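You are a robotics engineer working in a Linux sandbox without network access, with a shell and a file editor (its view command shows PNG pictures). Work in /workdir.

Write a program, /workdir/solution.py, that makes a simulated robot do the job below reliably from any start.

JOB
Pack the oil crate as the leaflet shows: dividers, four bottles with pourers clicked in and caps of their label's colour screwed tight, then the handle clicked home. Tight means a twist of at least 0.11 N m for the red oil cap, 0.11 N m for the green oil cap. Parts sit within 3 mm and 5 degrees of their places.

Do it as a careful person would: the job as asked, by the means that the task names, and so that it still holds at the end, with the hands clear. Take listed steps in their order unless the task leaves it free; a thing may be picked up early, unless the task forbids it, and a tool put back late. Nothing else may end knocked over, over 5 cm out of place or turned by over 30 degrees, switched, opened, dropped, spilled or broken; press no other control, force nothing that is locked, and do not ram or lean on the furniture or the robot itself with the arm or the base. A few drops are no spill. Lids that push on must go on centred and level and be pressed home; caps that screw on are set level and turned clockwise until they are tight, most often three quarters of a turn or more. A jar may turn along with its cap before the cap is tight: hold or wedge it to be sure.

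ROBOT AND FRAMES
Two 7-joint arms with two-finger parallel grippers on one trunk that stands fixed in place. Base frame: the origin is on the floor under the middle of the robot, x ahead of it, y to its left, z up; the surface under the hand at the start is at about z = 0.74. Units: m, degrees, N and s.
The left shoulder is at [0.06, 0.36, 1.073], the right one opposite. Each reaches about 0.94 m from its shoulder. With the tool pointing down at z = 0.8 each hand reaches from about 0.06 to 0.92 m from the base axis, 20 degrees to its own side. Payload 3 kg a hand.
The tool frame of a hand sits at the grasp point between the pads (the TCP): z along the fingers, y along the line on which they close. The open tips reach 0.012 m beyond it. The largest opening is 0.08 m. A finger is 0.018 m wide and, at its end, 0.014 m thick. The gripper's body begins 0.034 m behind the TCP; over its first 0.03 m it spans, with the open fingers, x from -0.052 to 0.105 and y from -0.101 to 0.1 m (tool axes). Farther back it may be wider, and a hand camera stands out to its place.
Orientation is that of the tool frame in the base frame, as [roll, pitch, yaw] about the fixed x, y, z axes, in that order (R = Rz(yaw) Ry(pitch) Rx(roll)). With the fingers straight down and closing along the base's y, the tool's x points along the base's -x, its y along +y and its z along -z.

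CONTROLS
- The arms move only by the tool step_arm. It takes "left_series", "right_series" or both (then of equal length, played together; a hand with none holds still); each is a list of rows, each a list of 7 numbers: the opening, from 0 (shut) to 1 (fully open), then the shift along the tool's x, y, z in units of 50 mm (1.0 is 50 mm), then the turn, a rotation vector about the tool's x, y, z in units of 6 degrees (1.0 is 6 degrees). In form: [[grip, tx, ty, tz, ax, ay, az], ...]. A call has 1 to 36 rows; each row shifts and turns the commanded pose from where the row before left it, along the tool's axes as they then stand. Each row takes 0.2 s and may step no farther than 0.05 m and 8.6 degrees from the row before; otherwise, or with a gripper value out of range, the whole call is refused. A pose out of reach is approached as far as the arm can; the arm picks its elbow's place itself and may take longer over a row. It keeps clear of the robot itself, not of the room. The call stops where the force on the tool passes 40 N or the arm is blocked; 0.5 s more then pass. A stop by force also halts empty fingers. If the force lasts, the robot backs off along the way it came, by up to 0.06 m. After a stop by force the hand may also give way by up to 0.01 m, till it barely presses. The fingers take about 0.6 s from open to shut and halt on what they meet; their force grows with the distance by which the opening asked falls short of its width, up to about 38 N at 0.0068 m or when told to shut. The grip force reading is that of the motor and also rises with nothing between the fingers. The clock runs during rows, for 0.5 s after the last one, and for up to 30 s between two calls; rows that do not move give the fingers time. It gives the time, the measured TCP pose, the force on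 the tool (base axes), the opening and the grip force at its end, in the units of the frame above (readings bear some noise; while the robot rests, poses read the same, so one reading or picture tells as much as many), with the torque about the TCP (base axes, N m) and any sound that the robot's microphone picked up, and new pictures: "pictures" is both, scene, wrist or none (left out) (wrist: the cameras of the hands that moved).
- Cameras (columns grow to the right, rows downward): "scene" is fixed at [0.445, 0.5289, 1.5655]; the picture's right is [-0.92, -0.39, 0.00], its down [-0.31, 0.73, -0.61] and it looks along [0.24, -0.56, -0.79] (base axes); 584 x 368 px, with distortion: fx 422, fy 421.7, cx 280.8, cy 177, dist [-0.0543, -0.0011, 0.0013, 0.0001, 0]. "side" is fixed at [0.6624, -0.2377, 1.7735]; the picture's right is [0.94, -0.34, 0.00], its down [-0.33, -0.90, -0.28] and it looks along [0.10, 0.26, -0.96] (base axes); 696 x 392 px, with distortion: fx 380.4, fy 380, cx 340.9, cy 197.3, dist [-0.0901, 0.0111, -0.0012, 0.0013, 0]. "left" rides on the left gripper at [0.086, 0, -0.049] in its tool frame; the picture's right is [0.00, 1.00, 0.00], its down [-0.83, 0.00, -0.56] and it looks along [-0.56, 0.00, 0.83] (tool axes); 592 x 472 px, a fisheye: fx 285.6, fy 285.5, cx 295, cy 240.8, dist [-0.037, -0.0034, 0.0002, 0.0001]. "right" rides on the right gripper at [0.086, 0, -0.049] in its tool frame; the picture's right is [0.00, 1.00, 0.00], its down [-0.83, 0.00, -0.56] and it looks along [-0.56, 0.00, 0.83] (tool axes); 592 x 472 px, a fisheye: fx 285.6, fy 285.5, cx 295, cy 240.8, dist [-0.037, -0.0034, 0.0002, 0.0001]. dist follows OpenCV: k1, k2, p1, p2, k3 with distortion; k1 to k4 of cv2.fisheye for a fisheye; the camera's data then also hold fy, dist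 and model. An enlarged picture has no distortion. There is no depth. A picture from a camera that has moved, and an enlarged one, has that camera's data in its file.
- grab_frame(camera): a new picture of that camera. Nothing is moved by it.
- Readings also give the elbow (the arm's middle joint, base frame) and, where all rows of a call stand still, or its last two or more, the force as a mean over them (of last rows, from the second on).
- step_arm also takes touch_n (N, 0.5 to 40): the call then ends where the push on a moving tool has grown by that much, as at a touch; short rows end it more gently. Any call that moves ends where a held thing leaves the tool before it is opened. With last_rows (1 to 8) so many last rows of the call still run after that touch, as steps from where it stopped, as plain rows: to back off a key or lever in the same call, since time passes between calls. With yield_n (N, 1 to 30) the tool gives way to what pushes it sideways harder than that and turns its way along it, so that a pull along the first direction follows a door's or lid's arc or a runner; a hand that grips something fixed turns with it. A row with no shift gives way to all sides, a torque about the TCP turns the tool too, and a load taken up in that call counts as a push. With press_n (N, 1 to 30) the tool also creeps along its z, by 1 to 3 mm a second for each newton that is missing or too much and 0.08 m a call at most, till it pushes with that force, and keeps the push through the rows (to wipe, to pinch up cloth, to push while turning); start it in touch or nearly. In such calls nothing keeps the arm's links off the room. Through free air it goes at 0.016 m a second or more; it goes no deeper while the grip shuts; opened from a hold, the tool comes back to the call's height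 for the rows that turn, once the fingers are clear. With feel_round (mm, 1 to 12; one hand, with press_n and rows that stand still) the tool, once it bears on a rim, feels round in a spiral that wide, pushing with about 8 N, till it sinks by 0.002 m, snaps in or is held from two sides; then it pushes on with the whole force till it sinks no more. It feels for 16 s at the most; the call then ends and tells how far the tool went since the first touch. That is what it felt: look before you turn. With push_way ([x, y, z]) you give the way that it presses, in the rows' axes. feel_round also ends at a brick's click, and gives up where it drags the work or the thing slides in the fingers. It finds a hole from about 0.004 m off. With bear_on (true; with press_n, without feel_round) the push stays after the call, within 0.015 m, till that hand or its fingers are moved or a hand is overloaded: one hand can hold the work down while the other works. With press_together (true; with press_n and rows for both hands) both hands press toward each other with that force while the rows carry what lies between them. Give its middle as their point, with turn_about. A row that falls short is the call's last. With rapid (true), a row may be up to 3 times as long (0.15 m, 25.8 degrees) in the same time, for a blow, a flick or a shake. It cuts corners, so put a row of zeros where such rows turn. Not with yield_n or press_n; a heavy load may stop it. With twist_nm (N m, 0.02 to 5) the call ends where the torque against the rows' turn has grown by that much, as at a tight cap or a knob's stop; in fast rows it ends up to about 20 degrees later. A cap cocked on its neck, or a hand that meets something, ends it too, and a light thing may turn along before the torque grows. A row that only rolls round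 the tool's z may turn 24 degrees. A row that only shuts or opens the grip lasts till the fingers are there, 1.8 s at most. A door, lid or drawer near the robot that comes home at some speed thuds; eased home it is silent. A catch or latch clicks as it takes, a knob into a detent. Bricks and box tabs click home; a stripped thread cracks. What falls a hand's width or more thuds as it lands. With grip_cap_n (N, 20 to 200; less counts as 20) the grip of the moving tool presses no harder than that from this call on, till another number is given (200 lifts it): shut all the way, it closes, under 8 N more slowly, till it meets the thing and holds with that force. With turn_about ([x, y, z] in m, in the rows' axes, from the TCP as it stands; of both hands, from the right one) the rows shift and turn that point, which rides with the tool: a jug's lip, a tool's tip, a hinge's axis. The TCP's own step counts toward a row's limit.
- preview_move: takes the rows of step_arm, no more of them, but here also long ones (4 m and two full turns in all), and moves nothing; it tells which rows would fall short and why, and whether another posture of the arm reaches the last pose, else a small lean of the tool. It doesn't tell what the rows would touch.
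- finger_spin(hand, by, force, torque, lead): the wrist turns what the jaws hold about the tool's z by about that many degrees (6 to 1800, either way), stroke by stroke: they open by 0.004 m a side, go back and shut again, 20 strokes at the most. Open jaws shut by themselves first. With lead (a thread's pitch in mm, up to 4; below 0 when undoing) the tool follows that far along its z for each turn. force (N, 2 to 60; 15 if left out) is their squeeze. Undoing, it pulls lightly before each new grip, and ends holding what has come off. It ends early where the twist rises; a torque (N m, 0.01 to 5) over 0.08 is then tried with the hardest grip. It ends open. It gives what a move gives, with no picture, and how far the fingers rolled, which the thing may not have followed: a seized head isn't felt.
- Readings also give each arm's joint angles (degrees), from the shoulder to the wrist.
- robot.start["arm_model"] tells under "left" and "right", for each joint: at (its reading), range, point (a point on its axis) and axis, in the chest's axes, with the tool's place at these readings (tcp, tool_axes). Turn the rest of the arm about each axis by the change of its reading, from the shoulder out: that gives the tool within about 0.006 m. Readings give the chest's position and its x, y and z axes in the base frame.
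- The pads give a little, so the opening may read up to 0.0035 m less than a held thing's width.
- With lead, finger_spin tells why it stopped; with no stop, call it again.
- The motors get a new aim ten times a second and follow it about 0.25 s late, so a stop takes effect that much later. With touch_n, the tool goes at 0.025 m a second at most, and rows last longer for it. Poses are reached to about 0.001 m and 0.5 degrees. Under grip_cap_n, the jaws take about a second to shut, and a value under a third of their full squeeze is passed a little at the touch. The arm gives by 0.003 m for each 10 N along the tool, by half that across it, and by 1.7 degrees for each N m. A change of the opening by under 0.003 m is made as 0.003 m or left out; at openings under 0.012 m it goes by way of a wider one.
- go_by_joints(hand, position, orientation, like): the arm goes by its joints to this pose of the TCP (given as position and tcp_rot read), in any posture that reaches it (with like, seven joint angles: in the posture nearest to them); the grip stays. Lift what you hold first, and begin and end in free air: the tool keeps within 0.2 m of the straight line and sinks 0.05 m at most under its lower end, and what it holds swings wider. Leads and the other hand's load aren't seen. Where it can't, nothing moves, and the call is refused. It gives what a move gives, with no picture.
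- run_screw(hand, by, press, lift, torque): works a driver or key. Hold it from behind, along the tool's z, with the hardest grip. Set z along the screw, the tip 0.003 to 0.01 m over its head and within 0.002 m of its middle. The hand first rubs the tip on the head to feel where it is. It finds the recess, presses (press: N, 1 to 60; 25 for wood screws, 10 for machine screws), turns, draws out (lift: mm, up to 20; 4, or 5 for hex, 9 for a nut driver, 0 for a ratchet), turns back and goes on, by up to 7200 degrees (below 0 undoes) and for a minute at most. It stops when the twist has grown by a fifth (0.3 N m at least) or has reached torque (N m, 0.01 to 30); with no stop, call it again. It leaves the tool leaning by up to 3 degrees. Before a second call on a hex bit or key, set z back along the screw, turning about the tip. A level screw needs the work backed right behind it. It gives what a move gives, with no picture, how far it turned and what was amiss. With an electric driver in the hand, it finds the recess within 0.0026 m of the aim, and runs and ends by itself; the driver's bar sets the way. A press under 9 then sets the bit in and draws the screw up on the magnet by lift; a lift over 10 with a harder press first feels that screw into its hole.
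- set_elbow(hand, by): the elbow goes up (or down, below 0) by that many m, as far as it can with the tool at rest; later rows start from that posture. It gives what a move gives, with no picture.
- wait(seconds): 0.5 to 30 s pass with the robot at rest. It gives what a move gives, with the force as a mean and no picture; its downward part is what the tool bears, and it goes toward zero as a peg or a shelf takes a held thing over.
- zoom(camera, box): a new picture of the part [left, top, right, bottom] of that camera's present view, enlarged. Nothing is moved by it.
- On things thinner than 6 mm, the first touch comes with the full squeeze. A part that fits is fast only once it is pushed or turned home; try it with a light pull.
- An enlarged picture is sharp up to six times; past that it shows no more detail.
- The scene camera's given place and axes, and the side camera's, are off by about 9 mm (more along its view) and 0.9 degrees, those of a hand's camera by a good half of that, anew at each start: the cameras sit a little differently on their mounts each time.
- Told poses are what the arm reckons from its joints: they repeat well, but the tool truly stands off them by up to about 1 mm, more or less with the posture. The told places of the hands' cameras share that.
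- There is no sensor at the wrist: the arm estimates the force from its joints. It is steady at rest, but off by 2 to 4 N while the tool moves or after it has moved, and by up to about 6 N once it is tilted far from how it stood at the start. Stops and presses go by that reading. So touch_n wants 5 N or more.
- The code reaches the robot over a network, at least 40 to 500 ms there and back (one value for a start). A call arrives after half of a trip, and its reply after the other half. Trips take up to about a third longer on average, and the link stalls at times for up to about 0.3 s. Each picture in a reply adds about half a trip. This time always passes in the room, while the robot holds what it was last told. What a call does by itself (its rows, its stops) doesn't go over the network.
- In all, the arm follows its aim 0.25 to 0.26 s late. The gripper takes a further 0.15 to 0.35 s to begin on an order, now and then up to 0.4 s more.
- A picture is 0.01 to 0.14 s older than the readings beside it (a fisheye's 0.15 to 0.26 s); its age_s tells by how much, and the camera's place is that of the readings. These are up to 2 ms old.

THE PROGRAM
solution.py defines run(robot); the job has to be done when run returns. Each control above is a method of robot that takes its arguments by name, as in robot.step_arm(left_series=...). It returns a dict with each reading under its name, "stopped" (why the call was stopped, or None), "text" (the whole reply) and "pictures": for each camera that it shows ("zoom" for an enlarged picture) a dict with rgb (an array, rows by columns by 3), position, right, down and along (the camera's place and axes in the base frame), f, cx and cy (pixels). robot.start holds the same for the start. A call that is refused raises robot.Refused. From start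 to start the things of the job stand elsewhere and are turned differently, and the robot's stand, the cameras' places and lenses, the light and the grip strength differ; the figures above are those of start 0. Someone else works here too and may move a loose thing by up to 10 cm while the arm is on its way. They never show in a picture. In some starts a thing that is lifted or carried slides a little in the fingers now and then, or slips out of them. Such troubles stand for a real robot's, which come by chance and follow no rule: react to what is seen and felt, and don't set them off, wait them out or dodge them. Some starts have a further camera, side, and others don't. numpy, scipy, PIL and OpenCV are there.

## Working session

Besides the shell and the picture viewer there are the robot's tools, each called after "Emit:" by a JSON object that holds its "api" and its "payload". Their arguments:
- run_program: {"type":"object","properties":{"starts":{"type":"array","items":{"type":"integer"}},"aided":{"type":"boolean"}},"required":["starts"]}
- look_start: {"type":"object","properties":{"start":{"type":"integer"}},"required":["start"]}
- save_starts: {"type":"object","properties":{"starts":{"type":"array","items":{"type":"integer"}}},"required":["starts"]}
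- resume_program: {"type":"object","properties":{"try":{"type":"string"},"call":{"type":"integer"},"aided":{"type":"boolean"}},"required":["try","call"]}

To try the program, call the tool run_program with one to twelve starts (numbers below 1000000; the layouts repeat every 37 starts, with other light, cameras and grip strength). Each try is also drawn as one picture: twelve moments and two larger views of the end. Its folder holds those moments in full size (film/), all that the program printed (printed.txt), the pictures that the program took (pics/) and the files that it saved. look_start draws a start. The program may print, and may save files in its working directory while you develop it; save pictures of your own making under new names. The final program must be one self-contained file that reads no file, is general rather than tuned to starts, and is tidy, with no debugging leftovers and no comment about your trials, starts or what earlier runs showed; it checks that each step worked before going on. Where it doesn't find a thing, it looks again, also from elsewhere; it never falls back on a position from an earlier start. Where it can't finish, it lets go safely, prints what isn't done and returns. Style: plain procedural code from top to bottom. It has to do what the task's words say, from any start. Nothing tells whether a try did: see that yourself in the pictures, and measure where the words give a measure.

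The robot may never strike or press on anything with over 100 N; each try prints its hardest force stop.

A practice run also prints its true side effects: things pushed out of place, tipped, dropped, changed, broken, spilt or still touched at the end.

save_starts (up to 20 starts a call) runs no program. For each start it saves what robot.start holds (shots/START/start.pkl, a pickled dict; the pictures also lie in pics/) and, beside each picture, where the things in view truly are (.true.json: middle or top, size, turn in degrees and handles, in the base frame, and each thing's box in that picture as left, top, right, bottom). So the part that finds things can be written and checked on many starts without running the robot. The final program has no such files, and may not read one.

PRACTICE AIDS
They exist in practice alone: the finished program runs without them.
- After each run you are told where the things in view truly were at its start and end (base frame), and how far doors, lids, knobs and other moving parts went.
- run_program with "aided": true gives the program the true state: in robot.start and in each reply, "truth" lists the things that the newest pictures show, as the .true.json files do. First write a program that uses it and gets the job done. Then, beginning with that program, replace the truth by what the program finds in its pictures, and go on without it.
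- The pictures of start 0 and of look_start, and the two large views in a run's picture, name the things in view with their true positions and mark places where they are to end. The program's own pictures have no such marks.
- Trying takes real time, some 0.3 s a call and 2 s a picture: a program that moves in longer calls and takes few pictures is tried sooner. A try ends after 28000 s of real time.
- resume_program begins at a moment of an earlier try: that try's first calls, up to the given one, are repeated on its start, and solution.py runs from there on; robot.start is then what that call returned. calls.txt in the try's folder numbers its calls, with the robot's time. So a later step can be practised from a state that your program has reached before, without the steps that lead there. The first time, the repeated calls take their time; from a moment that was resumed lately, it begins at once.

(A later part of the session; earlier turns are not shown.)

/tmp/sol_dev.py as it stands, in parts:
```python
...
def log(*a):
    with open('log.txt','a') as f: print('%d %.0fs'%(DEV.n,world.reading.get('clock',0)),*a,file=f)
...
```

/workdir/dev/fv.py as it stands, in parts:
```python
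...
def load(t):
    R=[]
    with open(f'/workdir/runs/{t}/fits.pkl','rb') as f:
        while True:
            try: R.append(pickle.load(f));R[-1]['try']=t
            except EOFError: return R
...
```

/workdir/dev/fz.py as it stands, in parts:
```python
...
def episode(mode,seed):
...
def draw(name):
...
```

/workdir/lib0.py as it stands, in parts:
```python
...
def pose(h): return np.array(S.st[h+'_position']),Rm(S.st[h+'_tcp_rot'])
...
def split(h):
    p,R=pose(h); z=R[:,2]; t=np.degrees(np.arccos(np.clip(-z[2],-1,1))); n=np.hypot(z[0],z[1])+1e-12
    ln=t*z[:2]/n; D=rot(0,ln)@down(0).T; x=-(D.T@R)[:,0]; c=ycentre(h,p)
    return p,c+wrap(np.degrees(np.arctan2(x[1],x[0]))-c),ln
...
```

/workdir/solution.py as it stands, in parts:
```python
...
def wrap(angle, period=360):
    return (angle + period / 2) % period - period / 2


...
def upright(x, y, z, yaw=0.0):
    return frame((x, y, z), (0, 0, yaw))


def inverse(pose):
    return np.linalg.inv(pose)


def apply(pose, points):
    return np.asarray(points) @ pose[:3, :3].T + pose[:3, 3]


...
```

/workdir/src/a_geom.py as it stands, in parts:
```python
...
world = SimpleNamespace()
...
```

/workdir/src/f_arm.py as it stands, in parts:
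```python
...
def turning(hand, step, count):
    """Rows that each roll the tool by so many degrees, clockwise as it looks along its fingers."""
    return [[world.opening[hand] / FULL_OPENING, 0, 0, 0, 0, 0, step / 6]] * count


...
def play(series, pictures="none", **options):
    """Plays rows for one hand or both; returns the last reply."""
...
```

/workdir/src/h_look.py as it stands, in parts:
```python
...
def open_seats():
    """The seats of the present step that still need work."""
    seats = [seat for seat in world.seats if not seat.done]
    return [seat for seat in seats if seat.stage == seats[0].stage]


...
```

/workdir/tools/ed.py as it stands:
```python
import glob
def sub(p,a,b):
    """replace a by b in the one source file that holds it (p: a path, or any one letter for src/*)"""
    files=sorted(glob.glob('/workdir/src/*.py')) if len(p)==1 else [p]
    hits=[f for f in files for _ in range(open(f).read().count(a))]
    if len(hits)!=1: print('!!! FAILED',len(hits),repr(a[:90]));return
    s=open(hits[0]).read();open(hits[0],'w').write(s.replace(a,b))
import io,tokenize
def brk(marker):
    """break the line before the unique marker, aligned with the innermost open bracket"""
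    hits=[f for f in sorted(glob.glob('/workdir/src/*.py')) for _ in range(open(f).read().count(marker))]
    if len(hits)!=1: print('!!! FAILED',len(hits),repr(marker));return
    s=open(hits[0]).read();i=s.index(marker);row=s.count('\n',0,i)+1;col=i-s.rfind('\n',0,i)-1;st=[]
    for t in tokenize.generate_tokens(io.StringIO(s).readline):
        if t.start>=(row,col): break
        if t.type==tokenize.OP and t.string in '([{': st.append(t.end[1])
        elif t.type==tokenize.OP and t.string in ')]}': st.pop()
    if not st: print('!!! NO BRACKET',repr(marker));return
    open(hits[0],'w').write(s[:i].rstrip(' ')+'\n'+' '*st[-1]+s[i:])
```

Emit:
{"api": "run_program", "payload": {"starts": [111,112,113,114,115,116,117,118,119,120]}}

```text
start 111: the program ran to its end; ended at 1146 s after 457 calls; force stops 0; side effects: none; picture: runs/057_start111/film.png
truly, at the start (base frame, m): oil gift crate middle [0.769, 0.006, 0.773], turned 13.0 degrees; slotted divider middle [0.845, 0.235, 0.773], turned -90.0 degrees; slotted divider middle [0.89, 0.235, 0.773], turned -90.0 degrees; sesame oil bottle middle [0.794, 0.297, 0.809], turned -57.0 degrees; sesame oil bottle middle [0.782, -0.293, 0.809], turned -61.0 degrees; perilla oil bottle middle [0.796, 0.209, 0.809], turned 26.0 degrees; perilla oil bottle middle [0.768, -0.216, 0.809], turned -88.0 degrees; oil pourer middle [0.697, 0.311, 0.756], turned 63.0 degrees; red oil cap middle [0.731, 0.143, 0.76], turned -2.0 degrees; oil pourer middle [0.669, -0.283, 0.756], turned 30.0 degrees; red oil cap middle [0.687, -0.188, 0.76], turned 29.0 degrees; oil pourer middle [0.606, 0.212, 0.751], turned 109.0 degrees; green oil cap middle [0.647, 0.305, 0.76], turned -5.0 degrees; oil pourer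 middle [0.698, -0.24, 0.756], turned -88.0 degrees; green oil cap middle [0.695, -0.347, 0.76], turned 168.0 degrees; crate handle middle [0.879, -0.263, 0.825], turned -88.0 degrees
truly, at the end (base frame, m): oil gift crate middle [0.695, 0.003, 0.773], turned 17.0 degrees; slotted divider middle [0.695, 0.003, 0.776], turned -163.0 degrees; slotted divider middle [0.695, 0.003, 0.776], turned -73.0 degrees; sesame oil bottle middle [0.663, 0.021, 0.812], turned -163.0 degrees; sesame oil bottle middle [0.713, 0.036, 0.812], turned 17.0 degrees; perilla oil bottle middle [0.728, -0.016, 0.812], turned 16.0 degrees; perilla oil bottle middle [0.677, -0.031, 0.812], turned -163.0 degrees; oil pourer middle [0.677, -0.031, 0.879], turned 64.0 degrees; red oil cap middle [0.663, 0.021, 0.879], turned -19.0 degrees; oil pourer middle [0.728, -0.016, 0.879], turned 92.0 degrees; red oil cap middle [0.713, 0.036, 0.879], turned 17.0 degrees; oil pourer middle [0.663, 0.021, 0.879], turned 79.0 degrees; green oil cap middle [0.677, -0.031, 0.879], turned -34.0 degrees; oil pourer middle [0.713, 0.036, 0.879], turned -86.0 degrees; green oil cap middle [0.728, -0.016, 0.879], turned 178.0 degrees; crate handle middle [0.695, 0.003, 0.856], turned -163.0 degrees
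Trouble: the green cap isn't where it was.
The crate is packed.

start 112: the program ran to its end; ended at 1211 s after 462 calls; force stops 0; side effects: none; picture: runs/057_start112/film.png
truly, at the start (base frame, m): oil gift crate middle [0.775, -0.036, 0.773], turned 8.0 degrees; slotted divider middle [0.845, 0.235, 0.773], turned -90.0 degrees; slotted divider middle [0.89, 0.235, 0.773], turned -90.0 degrees; sesame oil bottle middle [0.791, 0.284, 0.809], turned -55.0 degrees; sesame oil bottle middle [0.806, -0.286, 0.809], turned 61.0 degrees; perilla oil bottle middle [0.792, 0.179, 0.809], turned 33.0 degrees; perilla oil bottle middle [0.801, -0.182, 0.809], turned 46.0 degrees; oil pourer middle [0.7, 0.263, 0.756], turned -90.0 degrees; red oil cap middle [0.654, 0.2, 0.76], turned 135.0 degrees; oil pourer middle [0.695, -0.287, 0.756], turned -89.0 degrees; red oil cap middle [0.663, -0.175, 0.76], turned -89.0 degrees; oil pourer middle [0.719, 0.182, 0.756], turned -169.0 degrees; green oil cap middle [0.603, 0.269, 0.755], turned -14.0 degrees; oil pourer middle [0.694, -0.231, 0.756], turned -89.0 degrees; green oil cap middle [0.811, -0.42, 0.755], turned 86.0 degrees; crate handle middle [0.875, -0.254, 0.825], turned -89.0 degrees
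truly, at the end (base frame, m): oil gift crate middle [0.689, -0.014, 0.773], turned 10.0 degrees; slotted divider middle [0.69, -0.014, 0.776], turned 10.0 degrees; slotted divider middle [0.69, -0.014, 0.776], turned -80.0 degrees; sesame oil bottle middle [0.711, 0.017, 0.812], turned 12.0 degrees; sesame oil bottle middle [0.659, 0.008, 0.812], turned -170.0 degrees; perilla oil bottle middle [0.668, -0.045, 0.812], turned 12.0 degrees; perilla oil bottle middle [0.72, -0.037, 0.812], turned -170.0 degrees; oil pourer middle [0.711, 0.017, 0.879], turned -93.0 degrees; red oil cap middle [0.659, 0.008, 0.879], turned 99.0 degrees; oil pourer middle [0.668, -0.045, 0.879], turned -76.0 degrees; red oil cap middle [0.711, 0.017, 0.879], turned -122.0 degrees; oil pourer middle [0.659, 0.008, 0.879], turned -158.0 degrees; green oil cap middle [0.668, -0.045, 0.879], turned -97.0 degrees; oil pourer middle [0.72, -0.037, 0.879], turned -94.0 degrees; green oil cap middle [0.72, -0.037, 0.879], turned 50.0 degrees; crate handle middle [0.689, -0.014, 0.856], turned -170.0 degrees
Trouble: the red bottle slipped out of the left hand.
Trouble: the green bottle slipped out of the right hand.
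Trouble: the green cap slipped out of the left hand.
The crate is packed.

start 113: the program ran to its end; ended at 938 s after 379 calls; force stops 0; side effects: none; picture: runs/057_start113/film.png
truly, at the start (base frame, m): oil gift crate middle [0.705, -0.045, 0.773], turned -74.0 degrees; slotted divider middle [0.795, 0.218, 0.773], turned -87.0 degrees; slotted divider middle [0.84, 0.22, 0.773], turned -87.0 degrees; sesame oil bottle middle [0.726, 0.226, 0.809], turned -109.0 degrees; sesame oil bottle middle [0.755, -0.36, 0.809], turned -39.0 degrees; perilla oil bottle middle [0.7, 0.143, 0.809], turned 128.0 degrees; perilla oil bottle middle [0.744, -0.24, 0.809], turned -90.0 degrees; oil pourer middle [0.584, 0.316, 0.756], turned 117.0 degrees; red oil cap middle [0.625, 0.123, 0.76], turned -87.0 degrees; oil pourer middle [0.687, -0.376, 0.756], turned 102.0 degrees; red oil cap middle [0.66, -0.245, 0.76], turned -128.0 degrees; oil pourer middle [0.604, 0.187, 0.756], turned -63.0 degrees; green oil cap middle [0.65, 0.29, 0.76], turned -167.0 degrees; oil pourer middle [0.648, -0.39, 0.756], turned 174.0 degrees; green oil cap middle [0.678, -0.472, 0.755], turned -168.0 degrees; crate handle middle [0.83, -0.325, 0.825], turned -90.0 degrees
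truly, at the end (base frame, m): oil gift crate middle [0.689, -0.013, 0.773], turned -71.0 degrees; slotted divider middle [0.689, -0.013, 0.776], turned -71.0 degrees; slotted divider middle [0.689, -0.013, 0.776], turned -161.0 degrees; sesame oil bottle middle [0.671, -0.047, 0.812], turned -71.0 degrees; sesame oil bottle middle [0.656, 0.004, 0.812], turned -71.0 degrees; perilla oil bottle middle [0.705, 0.021, 0.812], turned 110.0 degrees; perilla oil bottle middle [0.723, -0.03, 0.812], turned -71.0 degrees; oil pourer middle [0.705, 0.021, 0.879], turned 123.0 degrees; red oil cap middle [0.671, -0.047, 0.879], turned -172.0 degrees; oil pourer middle [0.671, -0.047, 0.879], turned 106.0 degrees; red oil cap middle [0.656, 0.004, 0.879], turned -63.0 degrees; oil pourer middle [0.656, 0.004, 0.879], turned -57.0 degrees; green oil cap middle [0.723, -0.03, 0.879], turned 167.0 degrees; oil pourer middle [0.723, -0.03, 0.879], turned 172.0 degrees; green oil cap middle [0.705, 0.021, 0.879], turned 169.0 degrees; crate handle middle [0.689, -0.013, 0.856], turned -71.0 degrees
The crate is packed.

start 114: the program ran to its end; ended at 1063 s after 390 calls; force stops 0; side effects: none; picture: runs/057_start114/film.png
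truly, at the start (base frame, m): oil gift crate middle [0.579, -0.15, 0.773], turned 176.0 degrees; slotted divider middle [0.698, 0.113, 0.773], turned -91.0 degrees; slotted divider middle [0.743, 0.112, 0.773], turned -91.0 degrees; sesame oil bottle middle [0.624, 0.164, 0.809], turned -91.0 degrees; sesame oil bottle middle [0.62, -0.425, 0.809], turned -90.0 degrees; perilla oil bottle middle [0.641, 0.075, 0.809], turned 124.0 degrees; perilla oil bottle middle [0.587, -0.308, 0.809], turned -49.0 degrees; oil pourer middle [0.524, 0.167, 0.756], turned -14.0 degrees; red oil cap middle [0.456, 0.113, 0.755], turned 100.0 degrees; oil pourer middle [0.587, -0.374, 0.756], turned -10.0 degrees; red oil cap middle [0.515, -0.321, 0.76], turned 82.0 degrees; oil pourer middle [0.454, 0.04, 0.751], turned 80.0 degrees; green oil cap middle [0.61, 0.282, 0.755], turned -60.0 degrees; oil pourer middle [0.527, -0.39, 0.756], turned 35.0 degrees; green oil cap middle [0.552, -0.462, 0.76], turned -169.0 degrees; crate handle middle [0.73, -0.375, 0.825], turned -90.0 degrees
truly, at the end (base frame, m): oil gift crate middle [0.583, -0.146, 0.773], turned 178.0 degrees; slotted divider middle [0.583, -0.146, 0.776], turned -2.0 degrees; slotted divider middle [0.583, -0.146, 0.776], turned -92.0 degrees; sesame oil bottle middle [0.559, -0.119, 0.812], turned 177.0 degrees; sesame oil bottle middle [0.611, -0.12, 0.812], turned -1.0 degrees; perilla oil bottle middle [0.608, -0.175, 0.812], turned 178.0 degrees; perilla oil bottle middle [0.555, -0.171, 0.812], turned -2.0 degrees; oil pourer middle [0.559, -0.119, 0.879], turned -59.0 degrees; red oil cap middle [0.611, -0.12, 0.879], turned 147.0 degrees; oil pourer middle [0.555, -0.171, 0.879], turned -14.0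 degrees; red oil cap middle [0.559, -0.119, 0.879], turned 128.0 degrees; oil pourer middle [0.611, -0.12, 0.879], turned 122.0 degrees; green oil cap middle [0.555, -0.171, 0.879], turned -45.0 degrees; oil pourer middle [0.609, -0.175, 0.879], turned 31.0 degrees; green oil cap middle [0.609, -0.175, 0.879], turned 144.0 degrees; crate handle middle [0.583, -0.146, 0.856], turned 177.0 degrees
The crate is packed.

start 115: the program ran to its end; ended at 1037 s after 372 calls; force stops 0; side effects: none; picture: runs/057_start115/film.png
truly, at the start (base frame, m): oil gift crate middle [0.633, 0.044, 0.773], turned 124.0 degrees; slotted divider middle [0.695, 0.285, 0.773], turned -90.0 degrees; slotted divider middle [0.74, 0.285, 0.773], turned -90.0 degrees; sesame oil bottle middle [0.646, 0.31, 0.809], turned 94.0 degrees; sesame oil bottle middle [0.603, -0.271, 0.809], turned -91.0 degrees; perilla oil bottle middle [0.588, 0.21, 0.809], turned -28.0 degrees; perilla oil bottle middle [0.618, -0.14, 0.809], turned 92.0 degrees; oil pourer middle [0.539, 0.432, 0.751], turned -157.0 degrees; red oil cap middle [0.516, 0.223, 0.76], turned -102.0 degrees; oil pourer middle [0.533, -0.247, 0.756], turned -91.0 degrees; red oil cap middle [0.511, -0.177, 0.76], turned -134.0 degrees; oil pourer middle [0.452, 0.236, 0.751], turned 53.0 degrees; green oil cap middle [0.505, 0.33, 0.76], turned 169.0 degrees; oil pourer middle [0.564, -0.181, 0.756], turned 153.0 degrees; green oil cap middle [0.472, -0.363, 0.755], turned -43.0 degrees; crate handle middle [0.714, -0.224, 0.825], turned -91.0 degrees
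truly, at the end (base frame, m): oil gift crate middle [0.643, 0.045, 0.773], turned 124.0 degrees; slotted divider middle [0.643, 0.045, 0.776], turned -56.0 degrees; slotted divider middle [0.643, 0.045, 0.776], turned -146.0 degrees; sesame oil bottle middle [0.606, 0.052, 0.812], turned 124.0 degrees; sesame oil bottle middle [0.636, 0.009, 0.812], turned -56.0 degrees; perilla oil bottle middle [0.681, 0.038, 0.812], turned -54.0 degrees; perilla oil bottle middle [0.651, 0.082, 0.812], turned 124.0 degrees; oil pourer middle [0.651, 0.082, 0.879], turned -158.0 degrees; red oil cap middle [0.606, 0.052, 0.879], turned -112.0 degrees; oil pourer middle [0.681, 0.038, 0.879], turned -86.0 degrees; red oil cap middle [0.636, 0.009, 0.879], turned -69.0 degrees; oil pourer middle [0.606, 0.052, 0.879], turned -5.0 degrees; green oil cap middle [0.651, 0.082, 0.879], turned 68.0 degrees; green oil cap middle [0.681, 0.038, 0.879], turned -37.0 degrees; crate handle middle [0.643, 0.045, 0.856], turned -56.0 degrees; divider tray middle [0.625, 0.285, 0.748], turned -90.0 degrees
The crate is packed.

start 116: the program ran to its end; ended at 1124 s after 398 calls; force stops 0; side effects: none; picture: runs/057_start116/film.png
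truly, at the start (base frame, m): oil gift crate middle [0.642, 0.004, 0.773], turned 103.0 degrees; slotted divider middle [0.695, 0.285, 0.773], turned -90.0 degrees; slotted divider middle [0.74, 0.285, 0.773], turned -90.0 degrees; sesame oil bottle middle [0.625, 0.319, 0.809], turned 6.0 degrees; sesame oil bottle middle [0.627, -0.287, 0.809], turned 3.0 degrees; perilla oil bottle middle [0.62, 0.194, 0.809], turned 68.0 degrees; perilla oil bottle middle [0.654, -0.205, 0.809], turned 116.0 degrees; oil pourer middle [0.562, 0.344, 0.756], turned -45.0 degrees; red oil cap middle [0.537, 0.214, 0.76], turned -124.0 degrees; oil pourer middle [0.55, -0.253, 0.756], turned -90.0 degrees; red oil cap middle [0.52, -0.14, 0.76], turned -90.0 degrees; oil pourer middle [0.447, 0.242, 0.751], turned -63.0 degrees; green oil cap middle [0.496, 0.303, 0.76], turned 27.0 degrees; oil pourer middle [0.582, -0.184, 0.756], turned 25.0 degrees; green oil cap middle [0.492, -0.252, 0.76], turned -33.0 degrees; crate handle middle [0.73, -0.225, 0.825], turned -90.0 degrees
truly, at the end (base frame, m): oil gift crate middle [0.647, 0.005, 0.773], turned 103.0 degrees; slotted divider middle [0.647, 0.005, 0.776], turned -77.0 degrees; slotted divider middle [0.648, 0.006, 0.776], turned -167.0 degrees; sesame oil bottle middle [0.628, -0.026, 0.812], turned -77.0 degrees; sesame oil bottle middle [0.614, 0.025, 0.812], turned 103.0 degrees; perilla oil bottle middle [0.668, 0.037, 0.812], turned 103.0 degrees; perilla oil bottle middle [0.68, -0.014, 0.812], turned 104.0 degrees; oil pourer middle [0.668, 0.037, 0.879], turned -46.0 degrees; red oil cap middle [0.628, -0.026, 0.879], turned -103.0 degrees; oil pourer middle [0.628, -0.026, 0.879], turned -62.0 degrees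; red oil cap middle [0.614, 0.025, 0.879], turned -46.0 degrees; oil pourer middle [0.614, 0.025, 0.879], turned -140.0 degrees; green oil cap middle [0.668, 0.037, 0.879], turned 115.0 degrees; oil pourer middle [0.68, -0.014, 0.879], turned 25.0 degrees; green oil cap middle [0.68, -0.014, 0.879], turned -65.0 degrees; crate handle middle [0.647, 0.005, 0.856], turned -77.0 degrees
Trouble: the green cap slipped out of the left hand.
The crate is packed.

start 117: the program ran to its end; ended at 1193 s after 447 calls; force stops 0; side effects: none; picture: runs/057_start117/film.png
truly, at the start (base frame, m): oil gift crate middle [0.732, -0.173, 0.773], turned 56.0 degrees; slotted divider middle [0.795, 0.085, 0.773], turned -90.0 degrees; slotted divider middle [0.84, 0.085, 0.773], turned -90.0 degrees; sesame oil bottle middle [0.745, 0.148, 0.809], turned 28.0 degrees; sesame oil bottle middle [0.738, -0.484, 0.809], turned -169.0 degrees; perilla oil bottle middle [0.688, 0.012, 0.809], turned -120.0 degrees; perilla oil bottle middle [0.733, -0.368, 0.809], turned 162.0 degrees; oil pourer middle [0.621, 0.137, 0.756], turned 25.0 degrees; red oil cap middle [0.601, 0.053, 0.76], turned -144.0 degrees; oil pourer middle [0.729, -0.427, 0.756], turned 178.0 degrees; red oil cap middle [0.649, -0.358, 0.76], turned -6.0 degrees; oil pourer middle [0.537, -0.022, 0.75], turned -138.0 degrees; green oil cap middle [0.595, 0.192, 0.76], turned -128.0 degrees; oil pourer middle [0.662, -0.451, 0.756], turned 132.0 degrees; green oil cap middle [0.559, -0.336, 0.755], turned 142.0 degrees; crate handle middle [0.833, -0.436, 0.825], turned -92.0 degrees
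truly, at the end (base frame, m): oil gift crate middle [0.61, -0.13, 0.773], turned 9.0 degrees; slotted divider middle [0.61, -0.129, 0.776], turned -171.0 degrees; slotted divider middle [0.61, -0.13, 0.776], turned -80.0 degrees; sesame oil bottle middle [0.633, -0.099, 0.812], turned 10.0 degrees; sesame oil bottle middle [0.579, -0.108, 0.812], turned -171.0 degrees; perilla oil bottle middle [0.589, -0.159, 0.812], turned -170.0 degrees; perilla oil bottle middle [0.641, -0.151, 0.812], turned -167.0 degrees; oil pourer middle [0.579, -0.108, 0.879], turned -8.0 degrees; red oil cap middle [0.579, -0.108, 0.879], turned -88.0 degrees; oil pourer middle [0.589, -0.159, 0.879], turned -157.0 degrees; red oil cap middle [0.633, -0.099, 0.879], turned -11.0 degrees; oil pourer middle [0.633, -0.099, 0.879], turned -53.0 degrees; green oil cap middle [0.641, -0.151, 0.879], turned -143.0 degrees; oil pourer middle [0.641, -0.151, 0.879], turned 130.0 degrees; green oil cap middle [0.589, -0.159, 0.879], turned -163.0 degrees; crate handle middle [0.61, -0.13, 0.856], turned -170.0 degrees
The crate is packed.

start 118: the program ran to its end; ended at 953 s after 401 calls; force stops 0; side effects: none; picture: runs/057_start118/film.png
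truly, at the start (base frame, m): oil gift crate middle [0.645, -0.147, 0.773], turned 91.0 degrees; slotted divider middle [0.678, 0.146, 0.773], turned -87.0 degrees; slotted divider middle [0.723, 0.148, 0.773], turned -87.0 degrees; sesame oil bottle middle [0.6, 0.178, 0.809], turned -127.0 degrees; sesame oil bottle middle [0.627, -0.435, 0.809], turned 127.0 degrees; perilla oil bottle middle [0.637, 0.1, 0.809], turned -176.0 degrees; perilla oil bottle middle [0.657, -0.332, 0.809], turned -118.0 degrees; oil pourer middle [0.494, -0.01, 0.751], turned 49.0 degrees; red oil cap middle [0.478, 0.051, 0.76], turned -105.0 degrees; oil pourer middle [0.55, -0.403, 0.756], turned -90.0 degrees; red oil cap middle [0.52, -0.29, 0.76], turned -90.0 degrees; oil pourer middle [0.534, 0.111, 0.756], turned -87.0 degrees; green oil cap middle [0.485, 0.161, 0.76], turned 55.0 degrees; oil pourer middle [0.564, -0.29, 0.756], turned -106.0 degrees; green oil cap middle [0.501, -0.375, 0.76], turned 25.0 degrees; crate handle middle [0.73, -0.375, 0.825], turned -90.0 degrees
truly, at the end (base frame, m): oil gift crate middle [0.609, -0.126, 0.773], turned 90.0 degrees; slotted divider middle [0.609, -0.126, 0.776], turned -90.0 degrees; slotted divider middle [0.609, -0.126, 0.776], turned 0.0 degrees; sesame oil bottle middle [0.582, -0.1, 0.812], turned -90.0 degrees; sesame oil bottle middle [0.582, -0.152, 0.812], turned -90.0 degrees; perilla oil bottle middle [0.636, -0.153, 0.812], turned 93.0 degrees; perilla oil bottle middle [0.637, -0.1, 0.812], turned -90.0 degrees; oil pourer middle [0.582, -0.1, 0.879], turned 49.0 degrees; red oil cap middle [0.582, -0.152, 0.879], turned -150.0 degrees; oil pourer middle [0.582, -0.152, 0.879], turned -60.0 degrees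; red oil cap middle [0.582, -0.1, 0.879], turned -85.0 degrees; oil pourer middle [0.637, -0.1, 0.879], turned -91.0 degrees; green oil cap middle [0.636, -0.153, 0.879], turned 87.0 degrees; oil pourer middle [0.636, -0.153, 0.879], turned -89.0 degrees; green oil cap middle [0.637, -0.1, 0.879], turned 68.0 degrees; crate handle middle [0.609, -0.126, 0.856], turned -90.0 degrees
Trouble: the pourer isn't where it was.
The crate is packed.

start 119: the program ran to its end; ended at 1062 s after 391 calls; force stops 0; side effects: none; picture: runs/057_start119/film.png
truly, at the start (base frame, m): oil gift crate middle [0.701, -0.122, 0.773], turned -71.0 degrees; slotted divider middle [0.795, 0.135, 0.773], turned -90.0 degrees; slotted divider middle [0.84, 0.135, 0.773], turned -90.0 degrees; sesame oil bottle middle [0.717, 0.2, 0.809], turned -54.0 degrees; sesame oil bottle middle [0.648, -0.39, 0.809], turned 106.0 degrees; perilla oil bottle middle [0.726, 0.059, 0.809], turned -177.0 degrees; perilla oil bottle middle [0.723, -0.295, 0.809], turned -114.0 degrees; oil pourer middle [0.626, 0.166, 0.756], turned -36.0 degrees; red oil cap middle [0.554, 0.045, 0.755], turned 115.0 degrees; oil pourer middle [0.719, -0.358, 0.756], turned -13.0 degrees; red oil cap middle [0.625, -0.276, 0.76], turned -87.0 degrees; oil pourer middle [0.622, 0.103, 0.756], turned 28.0 degrees; green oil cap middle [0.729, 0.281, 0.755], turned 23.0 degrees; oil pourer middle [0.662, -0.321, 0.756], turned -57.0 degrees; green oil cap middle [0.56, -0.521, 0.755], turned 32.0 degrees; crate handle middle [0.83, -0.375, 0.825], turned -90.0 degrees
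truly, at the end (base frame, m): oil gift crate middle [0.632, -0.089, 0.773], turned -57.0 degrees; slotted divider middle [0.633, -0.088, 0.776], turned -57.0 degrees; slotted divider middle [0.632, -0.088, 0.776], turned -147.0 degrees; sesame oil bottle middle [0.595, -0.08, 0.812], turned -57.0 degrees; sesame oil bottle middle [0.624, -0.125, 0.812], turned 124.0 degrees; perilla oil bottle middle [0.669, -0.098, 0.812], turned 123.0 degrees; perilla oil bottle middle [0.64, -0.052, 0.812], turned -56.0 degrees; oil pourer middle [0.64, -0.052, 0.879], turned -16.0 degrees; red oil cap middle [0.624, -0.125, 0.879], turned 28.0 degrees; oil pourer middle [0.595, -0.08, 0.879], turned 34.0 degrees; red oil cap middle [0.595, -0.08, 0.879], turned -10.0 degrees; oil pourer middle [0.624, -0.125, 0.879], turned 47.0 degrees; green oil cap middle [0.64, -0.052, 0.879], turned 11.0 degrees; oil pourer middle [0.669, -0.098, 0.879], turned -3.0 degrees; green oil cap middle [0.669, -0.098, 0.879], turned 48.0 degrees; crate handle middle [0.632, -0.089, 0.856], turned -57.0 degrees
Trouble: the fingers didn't close well on the pourer.
The crate is packed.

start 120: the program ran to its end; ended at 1029 s after 390 calls; force stops 0; side effects: none; picture: runs/057_start120/film.png
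truly, at the start (base frame, m): oil gift crate middle [0.764, 0.02, 0.773], turned -60.0 degrees; slotted divider middle [0.841, 0.279, 0.773], turned -88.0 degrees; slotted divider middle [0.886, 0.28, 0.773], turned -88.0 degrees; sesame oil bottle middle [0.779, 0.314, 0.809], turned 141.0 degrees; sesame oil bottle middle [0.77, -0.275, 0.809], turned -90.0 degrees; perilla oil bottle middle [0.795, 0.227, 0.809], turned -118.0 degrees; perilla oil bottle middle [0.754, -0.141, 0.809], turned 152.0 degrees; oil pourer middle [0.642, 0.43, 0.751], turned 68.0 degrees; red oil cap middle [0.715, 0.212, 0.76], turned -38.0 degrees; oil pourer middle [0.685, -0.266, 0.756], turned -60.0 degrees; red oil cap middle [0.769, -0.211, 0.76], turned -24.0 degrees; oil pourer middle [0.632, 0.244, 0.756], turned -92.0 degrees; green oil cap middle [0.698, 0.301, 0.76], turned 10.0 degrees; oil pourer middle [0.7, -0.197, 0.756], turned -90.0 degrees; green oil cap middle [0.605, -0.087, 0.755], turned -1.0 degrees; crate handle middle [0.88, -0.225, 0.825], turned -90.0 degrees
truly, at the end (base frame, m): oil gift crate middle [0.69, 0.019, 0.773], turned -60.0 degrees; slotted divider middle [0.689, 0.019, 0.776], turned -60.0 degrees; slotted divider middle [0.69, 0.018, 0.776], turned -150.0 degrees; sesame oil bottle middle [0.653, 0.029, 0.812], turned 120.0 degrees; sesame oil bottle middle [0.68, -0.018, 0.812], turned -58.0 degrees; perilla oil bottle middle [0.725, 0.009, 0.812], turned -60.0 degrees; perilla oil bottle middle [0.699, 0.055, 0.812], turned 123.0 degrees; oil pourer middle [0.699, 0.055, 0.879], turned 75.0 degrees; red oil cap middle [0.653, 0.029, 0.879], turned -24.0 degrees; oil pourer middle [0.68, -0.018, 0.879], turned -58.0 degrees;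 red oil cap middle [0.68, -0.018, 0.879], turned 47.0 degrees; oil pourer middle [0.653, 0.029, 0.879], turned -92.0 degrees; green oil cap middle [0.725, 0.009, 0.879], turned 25.0 degrees; oil pourer middle [0.725, 0.009, 0.879], turned -90.0 degrees; green oil cap middle [0.699, 0.055, 0.879], turned 62.0 degrees; crate handle middle [0.69, 0.019, 0.856], turned -60.0 degrees
The crate is packed.
```

```bash
cd /workdir && cp solution.py /workdir/src_v7/solution_057.txt; cat /tmp/fz_drop.txt /tmp/fz_big.txt | cut -c1-330; cd dev; cat > t50.py <<'E'
from fv import *
import collections
rows=[]
for d in sorted(glob.glob('/workdir/runs/04[0-9]_*')+glob.glob('/workdir/runs/05[0-6]_*')):
    t=d.split('/')[-1]
    try: R=load(t)
    except Exception: continue
    R=[r for r in R if r['truth']]
    if not R or not any(getattr(s,'done',0) for s in R[-1]['world']['seats'] if 'cap' in s.kind): continue
    hist=collections.defaultdict(list)
    for r in R:
        nd=sum(getattr(s,'done',0) for s in r['world']['seats'] if 'cap' in s.kind)
        if not all(getattr(s,'done',0) for s in r['world']['seats'] if s.stage<4): continue
        C=[x for x in r['truth'] if x['name']=='oil gift crate']
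        if not C: continue
        back=inverse(upright(*C[0]['centre'][:2],.74,C[0]['yaw']))
        for x in r['truth']:
            if 'bottle' in x['name']:
                p=apply(back,x['centre']);k=(p[0]>0,p[1]>0);e=int(wrap(x['yaw']-C[0]['yaw'],180))
                if not hist[k] or hist[k][-1][1]!=e: hist[k].append((nd,e))
    print(t,' | '.join(' '.join('%d:%d'%h for h in v) for v in hist.values()))
    rows+=[v[-1][1] for v in hist.values()]
print(sorted(collections.Counter(rows).items()))
E
OMP_NUM_THREADS=1 timeout 500 python t50.py | cut -c1-200
```

```text
1021 042_start59 no way is found to pack a pourer n 12 cost 4.0 ['DROPPED pourer at [ 0.669 -0.173  0.751] tilt 112']
1042 052_start80 no way is found to pack a pourer n 16 cost 11.2 ['DROPPED pourer at [ 0.593 -0.214  0.751] tilt 112']
1065 052_start103 no way is found to pack a pourer n 17 cost 3.8 ['DROPPED pourer at [ 0.72  -0.046  0.751] tilt 64']
1071 052_start109 no way is found to pack a pourer n 13 cost 3.8 ['DROPPED pourer at [ 0.699 -0.153  0.752] tilt 0']
/workdir/src/g_plan.py:115: RuntimeWarning: invalid value encountered in arccos
  rest = shifted(thing.pose, -vec(*middle[:2], cloud_of(thing)[:, 2].min()))
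1109 046_start73 no way is found to pack a pourer n 12 cost 3.6 ['DROPPED pourer at [0.606 0.094 0.756] tilt 112', 'DRAG [0.04 0.01]']
layouts 37 bad 5 of 150 1224s
2006 041_start45 steps n 7 cost 3.1 ['DROPPED red bottle at [0.687 0.205 0.768] tilt 90', 'SLIDE', 'SLIDE', 'SLIDE', 'SLIDE', 'SLIDE', 'SLIDE', 'SLIDE', 'SLIDE', 'SLIDE', 'SLIDE', 'SLIDE', 'SLIDE', 'SLIDE', 'SLIDE', 'SLIDE', 'SLIDE', 'SLIDE', 'SLIDE', 'SLIDE', 'SLIDE', 'SLIDE', 'SLIDE', 'SLIDE', 'SLIDE', 'SLIDE', 'SLIDE', 'SLIDE
042_start52 0:0 | 0:-1 0:0 3:3 | 0:0 1:2 2:0 | 0:0
042_start53 0:0 0:2 2:-1 3:0 | 0:0 2:3 3:2 | 0:0 1:1 2:0 | 0:0 3:1
042_start54 0:0 2:3 3:0 | 0:0 1:-1 2:0 3:1 | 0:0 0:-1 1:0 1:2 2:0 | 0:0 0:1 1:0
042_start55 0:0 1:-1 2:0 3:2 | 0:0 1:1 2:0 | 0:0 0:1 1:0 2:1 3:0 | 0:0 0:3 1:1 2:0
042_start56 0:1 0:0 2:3 3:1 | 0:0 1:2 2:0 | 0:0 0:2 2:-1 3:0 | 0:0 3:2
042_start57 0:0 2:2 3:1 | 0:-1 1:0 | 0:0 0:-1 1:0 3:2 | 0:0 0:-1 1:0 2:-1 3:0
042_start58 0:0 2:1 | 0:0 3:-1 | 0:0 | 0:0 0:2 1:1 2:0
042_start59 0:0 0:-1 1:0 3:1 | 0:0 0:-1 1:2 2:0 | 0:0 0:-1 1:0 2:3 3:2 | 0:0 0:2 1:1 2:0
042_start60 0:0 0:1 1:2 2:0 | 0:0 3:1 | 0:1 0:0 | 0:0 2:3 3:1
042_start61 0:-1 0:-2 2:2 3:1 | 0:0 | 0:0 2:1 3:2 | 0:0
046_start62 0:0 2:-1 2:0 | 0:0 | 0:0 3:3 | 0:0 1:-1 1:0
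046_start63 0:0 1:3 2:0 | 0:-1 1:0 | 0:-1 0:0 1:1 2:0 | 0:0 0:-1 1:0 3:2
046_start65 0:0 2:2 3:0 | 0:0 3:3 | 0:0 1:2 2:0 | 0:0 0:1 1:0
046_start69 0:0 0:2 1:1 2:0 | 0:0 3:1 | 0:0 1:2 2:0 3:1 | 0:1 1:0 2:1 3:0
046_start70 0:0 1:1 2:2 3:1 | 0:0 1:1 2:0 | 0:-1 0:2 2:0 | 0:0
046_start71 0:-1 0:0 1:3 | 0:0 | 0:0 | 0:-1 0:0
046_start73 0:1 0:0 1:1 2:0 3:1 | 0:-1 0:1 1:2 2:0 | 0:0 1:2 2:0 | 0:0
050_start71 2:3 | 2:0 | 2:0 | 2:0
051_start71 2:3 2:0 | 2:0 | 2:0 3:-1 | 2:0 2:2 3:1
052_start102 0:0 2:2 3:-1 | 0:0 3:2 | 0:0 1:2 2:0 | 0:0 0:3 1:0 2:-1 3:0
052_start103 0:1 1:2 2:0 | 0:0 0:1 3:2 | 0:0 0:2 2:0 | 0:0 2:2
052_start109 0:-1 1:1 2:0 | 0:0 | 0:0 0:3 1:2 2:0 3:1 | 0:0 2:3 3:2
052_start74 0:0 0:2 1:1 2:0 3:-1 | 0:-1 2:2 3:1 | 0:0 | 0:-1 0:0 1:-1 2:0 3:2
052_start75 0:0 1:-1 2:0 | 0:0 2:3 3:2 | 0:0 0:3 1:2 2:0 3:1 | 0:0 3:2
052_start80 0:0 3:2 | 0:-1 0:0 | 0:0 | 0:0 1:2 2:0
052_start83 0:0 2:3 3:2 | 0:0 | 0:0 1:2 2:0 | 0:0 3:1
052_start84 0:0 3:2 | 0:0 | 0:0 2:2 3:1 | 0:0
052_start85 0:-1 0:0 2:-1 | 0:0 2:-1 3:0 | 0:0 0:2 1:1 2:-1 3:0 | 0:0 3:3
052_start86 0:0 3:-1 | 0:0 | 0:1 0:0 2:2 3:1 | 0:1 0:0
055_start86 0:-1 0:1 2:-1 | 0:0 3:-1 | 0:0 | 0:0 2:2
056_start86 0:0 3:-1 | 0:3 0:2 2:0 3:-1 | 0:0 2:2 3:0 | 0:0 0:3 1:2 2:0
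[(-1, 10), (0, 70), (1, 20), (2, 18), (3, 6)]
```

View /workdir/runs/057_start117/film.png

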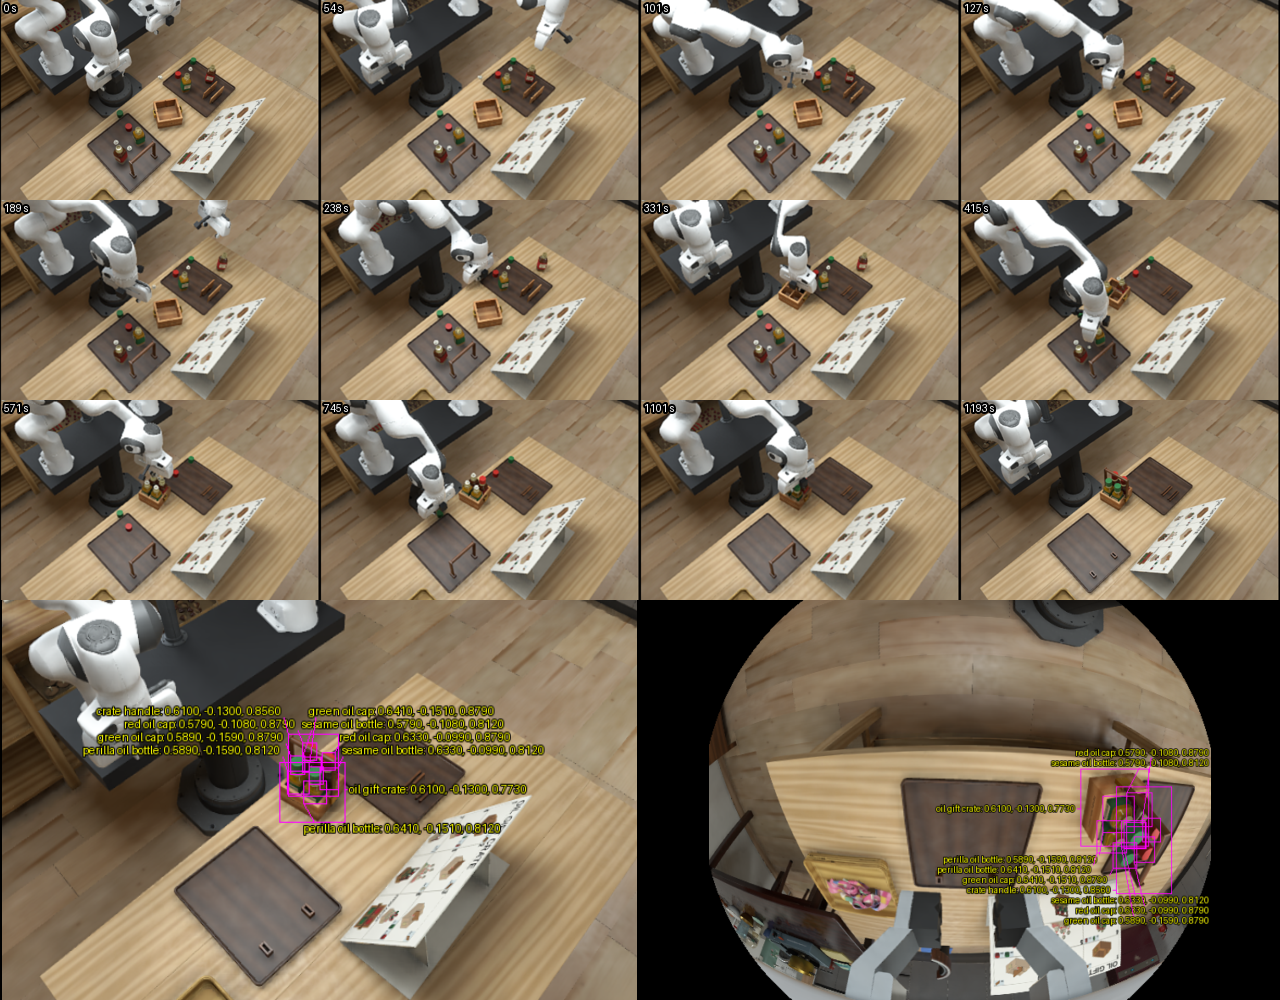

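```bash
cd /workdir && PYTHONPATH=tools python - <<'E'
from ed import sub,brk
sub('i','''                play({hand: turning(hand, -1.5, 2)})
                return True''','''                play({hand: turning(hand, -0.9, 2)})
                return True''')
sub('g','''        askew = abs(np.sin(2 * np.arccos(thing.pose[:3, 2] @ tool[:3, 1])))
''','''        askew = abs(np.sin(2 * np.arccos(np.clip(thing.pose[:3, 2] @ tool[:3, 1], -1, 1))))
''')
E
cat /tmp/fz_big.txt | cut -c1-250; cd dev; cat > t51.py <<'E'
from fz import *
ims=[]
for seed in eval(sys.argv[2]):
    r=episode(sys.argv[1],seed);print(seed,r,F.log[-6:],'stage',open_seats() and open_seats()[0].stage,sum(s.done for s in world.seats));ims.append(draw(str(seed))[100:,:420])
cv2.imwrite('/workdir/view/fz.png',np.hstack(ims))
E
OMP_NUM_THREADS=1 timeout 500 python t51.py drop "[1021,1042,1065,1071,1109]"
```

```text
2006 041_start45 steps n 7 cost 3.1 ['DROPPED red bottle at [0.687 0.205 0.768] tilt 90', 'SLIDE', 'SLIDE', 'SLIDE', 'SLIDE', 'SLIDE', 'SLIDE', 'SLIDE', 'SLIDE', 'SLIDE', 'SLIDE', 'SLIDE', 'SLIDE', 'SLIDE', 'SLIDE', 'SLIDE', 'SLIDE', 'SLIDE', 'SLIDE'
2026 052_start102 steps n 19 cost 8.6 ['DROPPED handle at [ 0.833 -0.137  0.749] tilt 90', 'SLIDE', 'SLIDE', 'SLIDE', 'SLIDE', 'SLIDE', 'SLIDE', 'SLIDE', 'SLIDE', 'SLIDE', 'SLIDE', 'SLIDE', 'SLIDE', 'SLIDE', 'SLIDE', 'SLIDE']
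1021 no way is found to pack a pourer ['r green bottle c0.5', 'r pourer c0.0', 'DROPPED pourer at [ 0.669 -0.173  0.751] tilt 112', 'r pourer c0.1', 'r pourer c0.2', 'r pourer c0.3'] stage 3 9
1042 no way is found to pack a pourer ['r red bottle c0.9', 'r pourer c0.0', 'r pourer c0.1', 'DROPPED pourer at [ 0.593 -0.214  0.751] tilt 112', 'r pourer c0.7', 'r pourer c10.5'] stage 3 9
1065 no way is found to pack a pourer ['r green bottle c1.2', 'r pourer c0.0', 'r pourer c0.1', 'r pourer c0.2', 'l pourer c0.0', 'DROPPED pourer at [ 0.72  -0.046  0.751] tilt 64'] stage 3 9
1071 no way is found to pack a pourer ['r green bottle c0.5', 'r pourer c0.1', 'l pourer c0.0', 'l pourer c0.7', 'r pourer c1.7', 'DROPPED pourer at [ 0.699 -0.153  0.752] tilt 0'] stage 3 9
1109 no way is found to pack a pourer ['r pourer c0.0', 'r pourer c0.2', 'l pourer c0.6', 'DROPPED pourer at [0.606 0.094 0.756] tilt 112', 'l green bottle PARK c0.5', 'DRAG [0.04 0.01]'] stage 3 9
```

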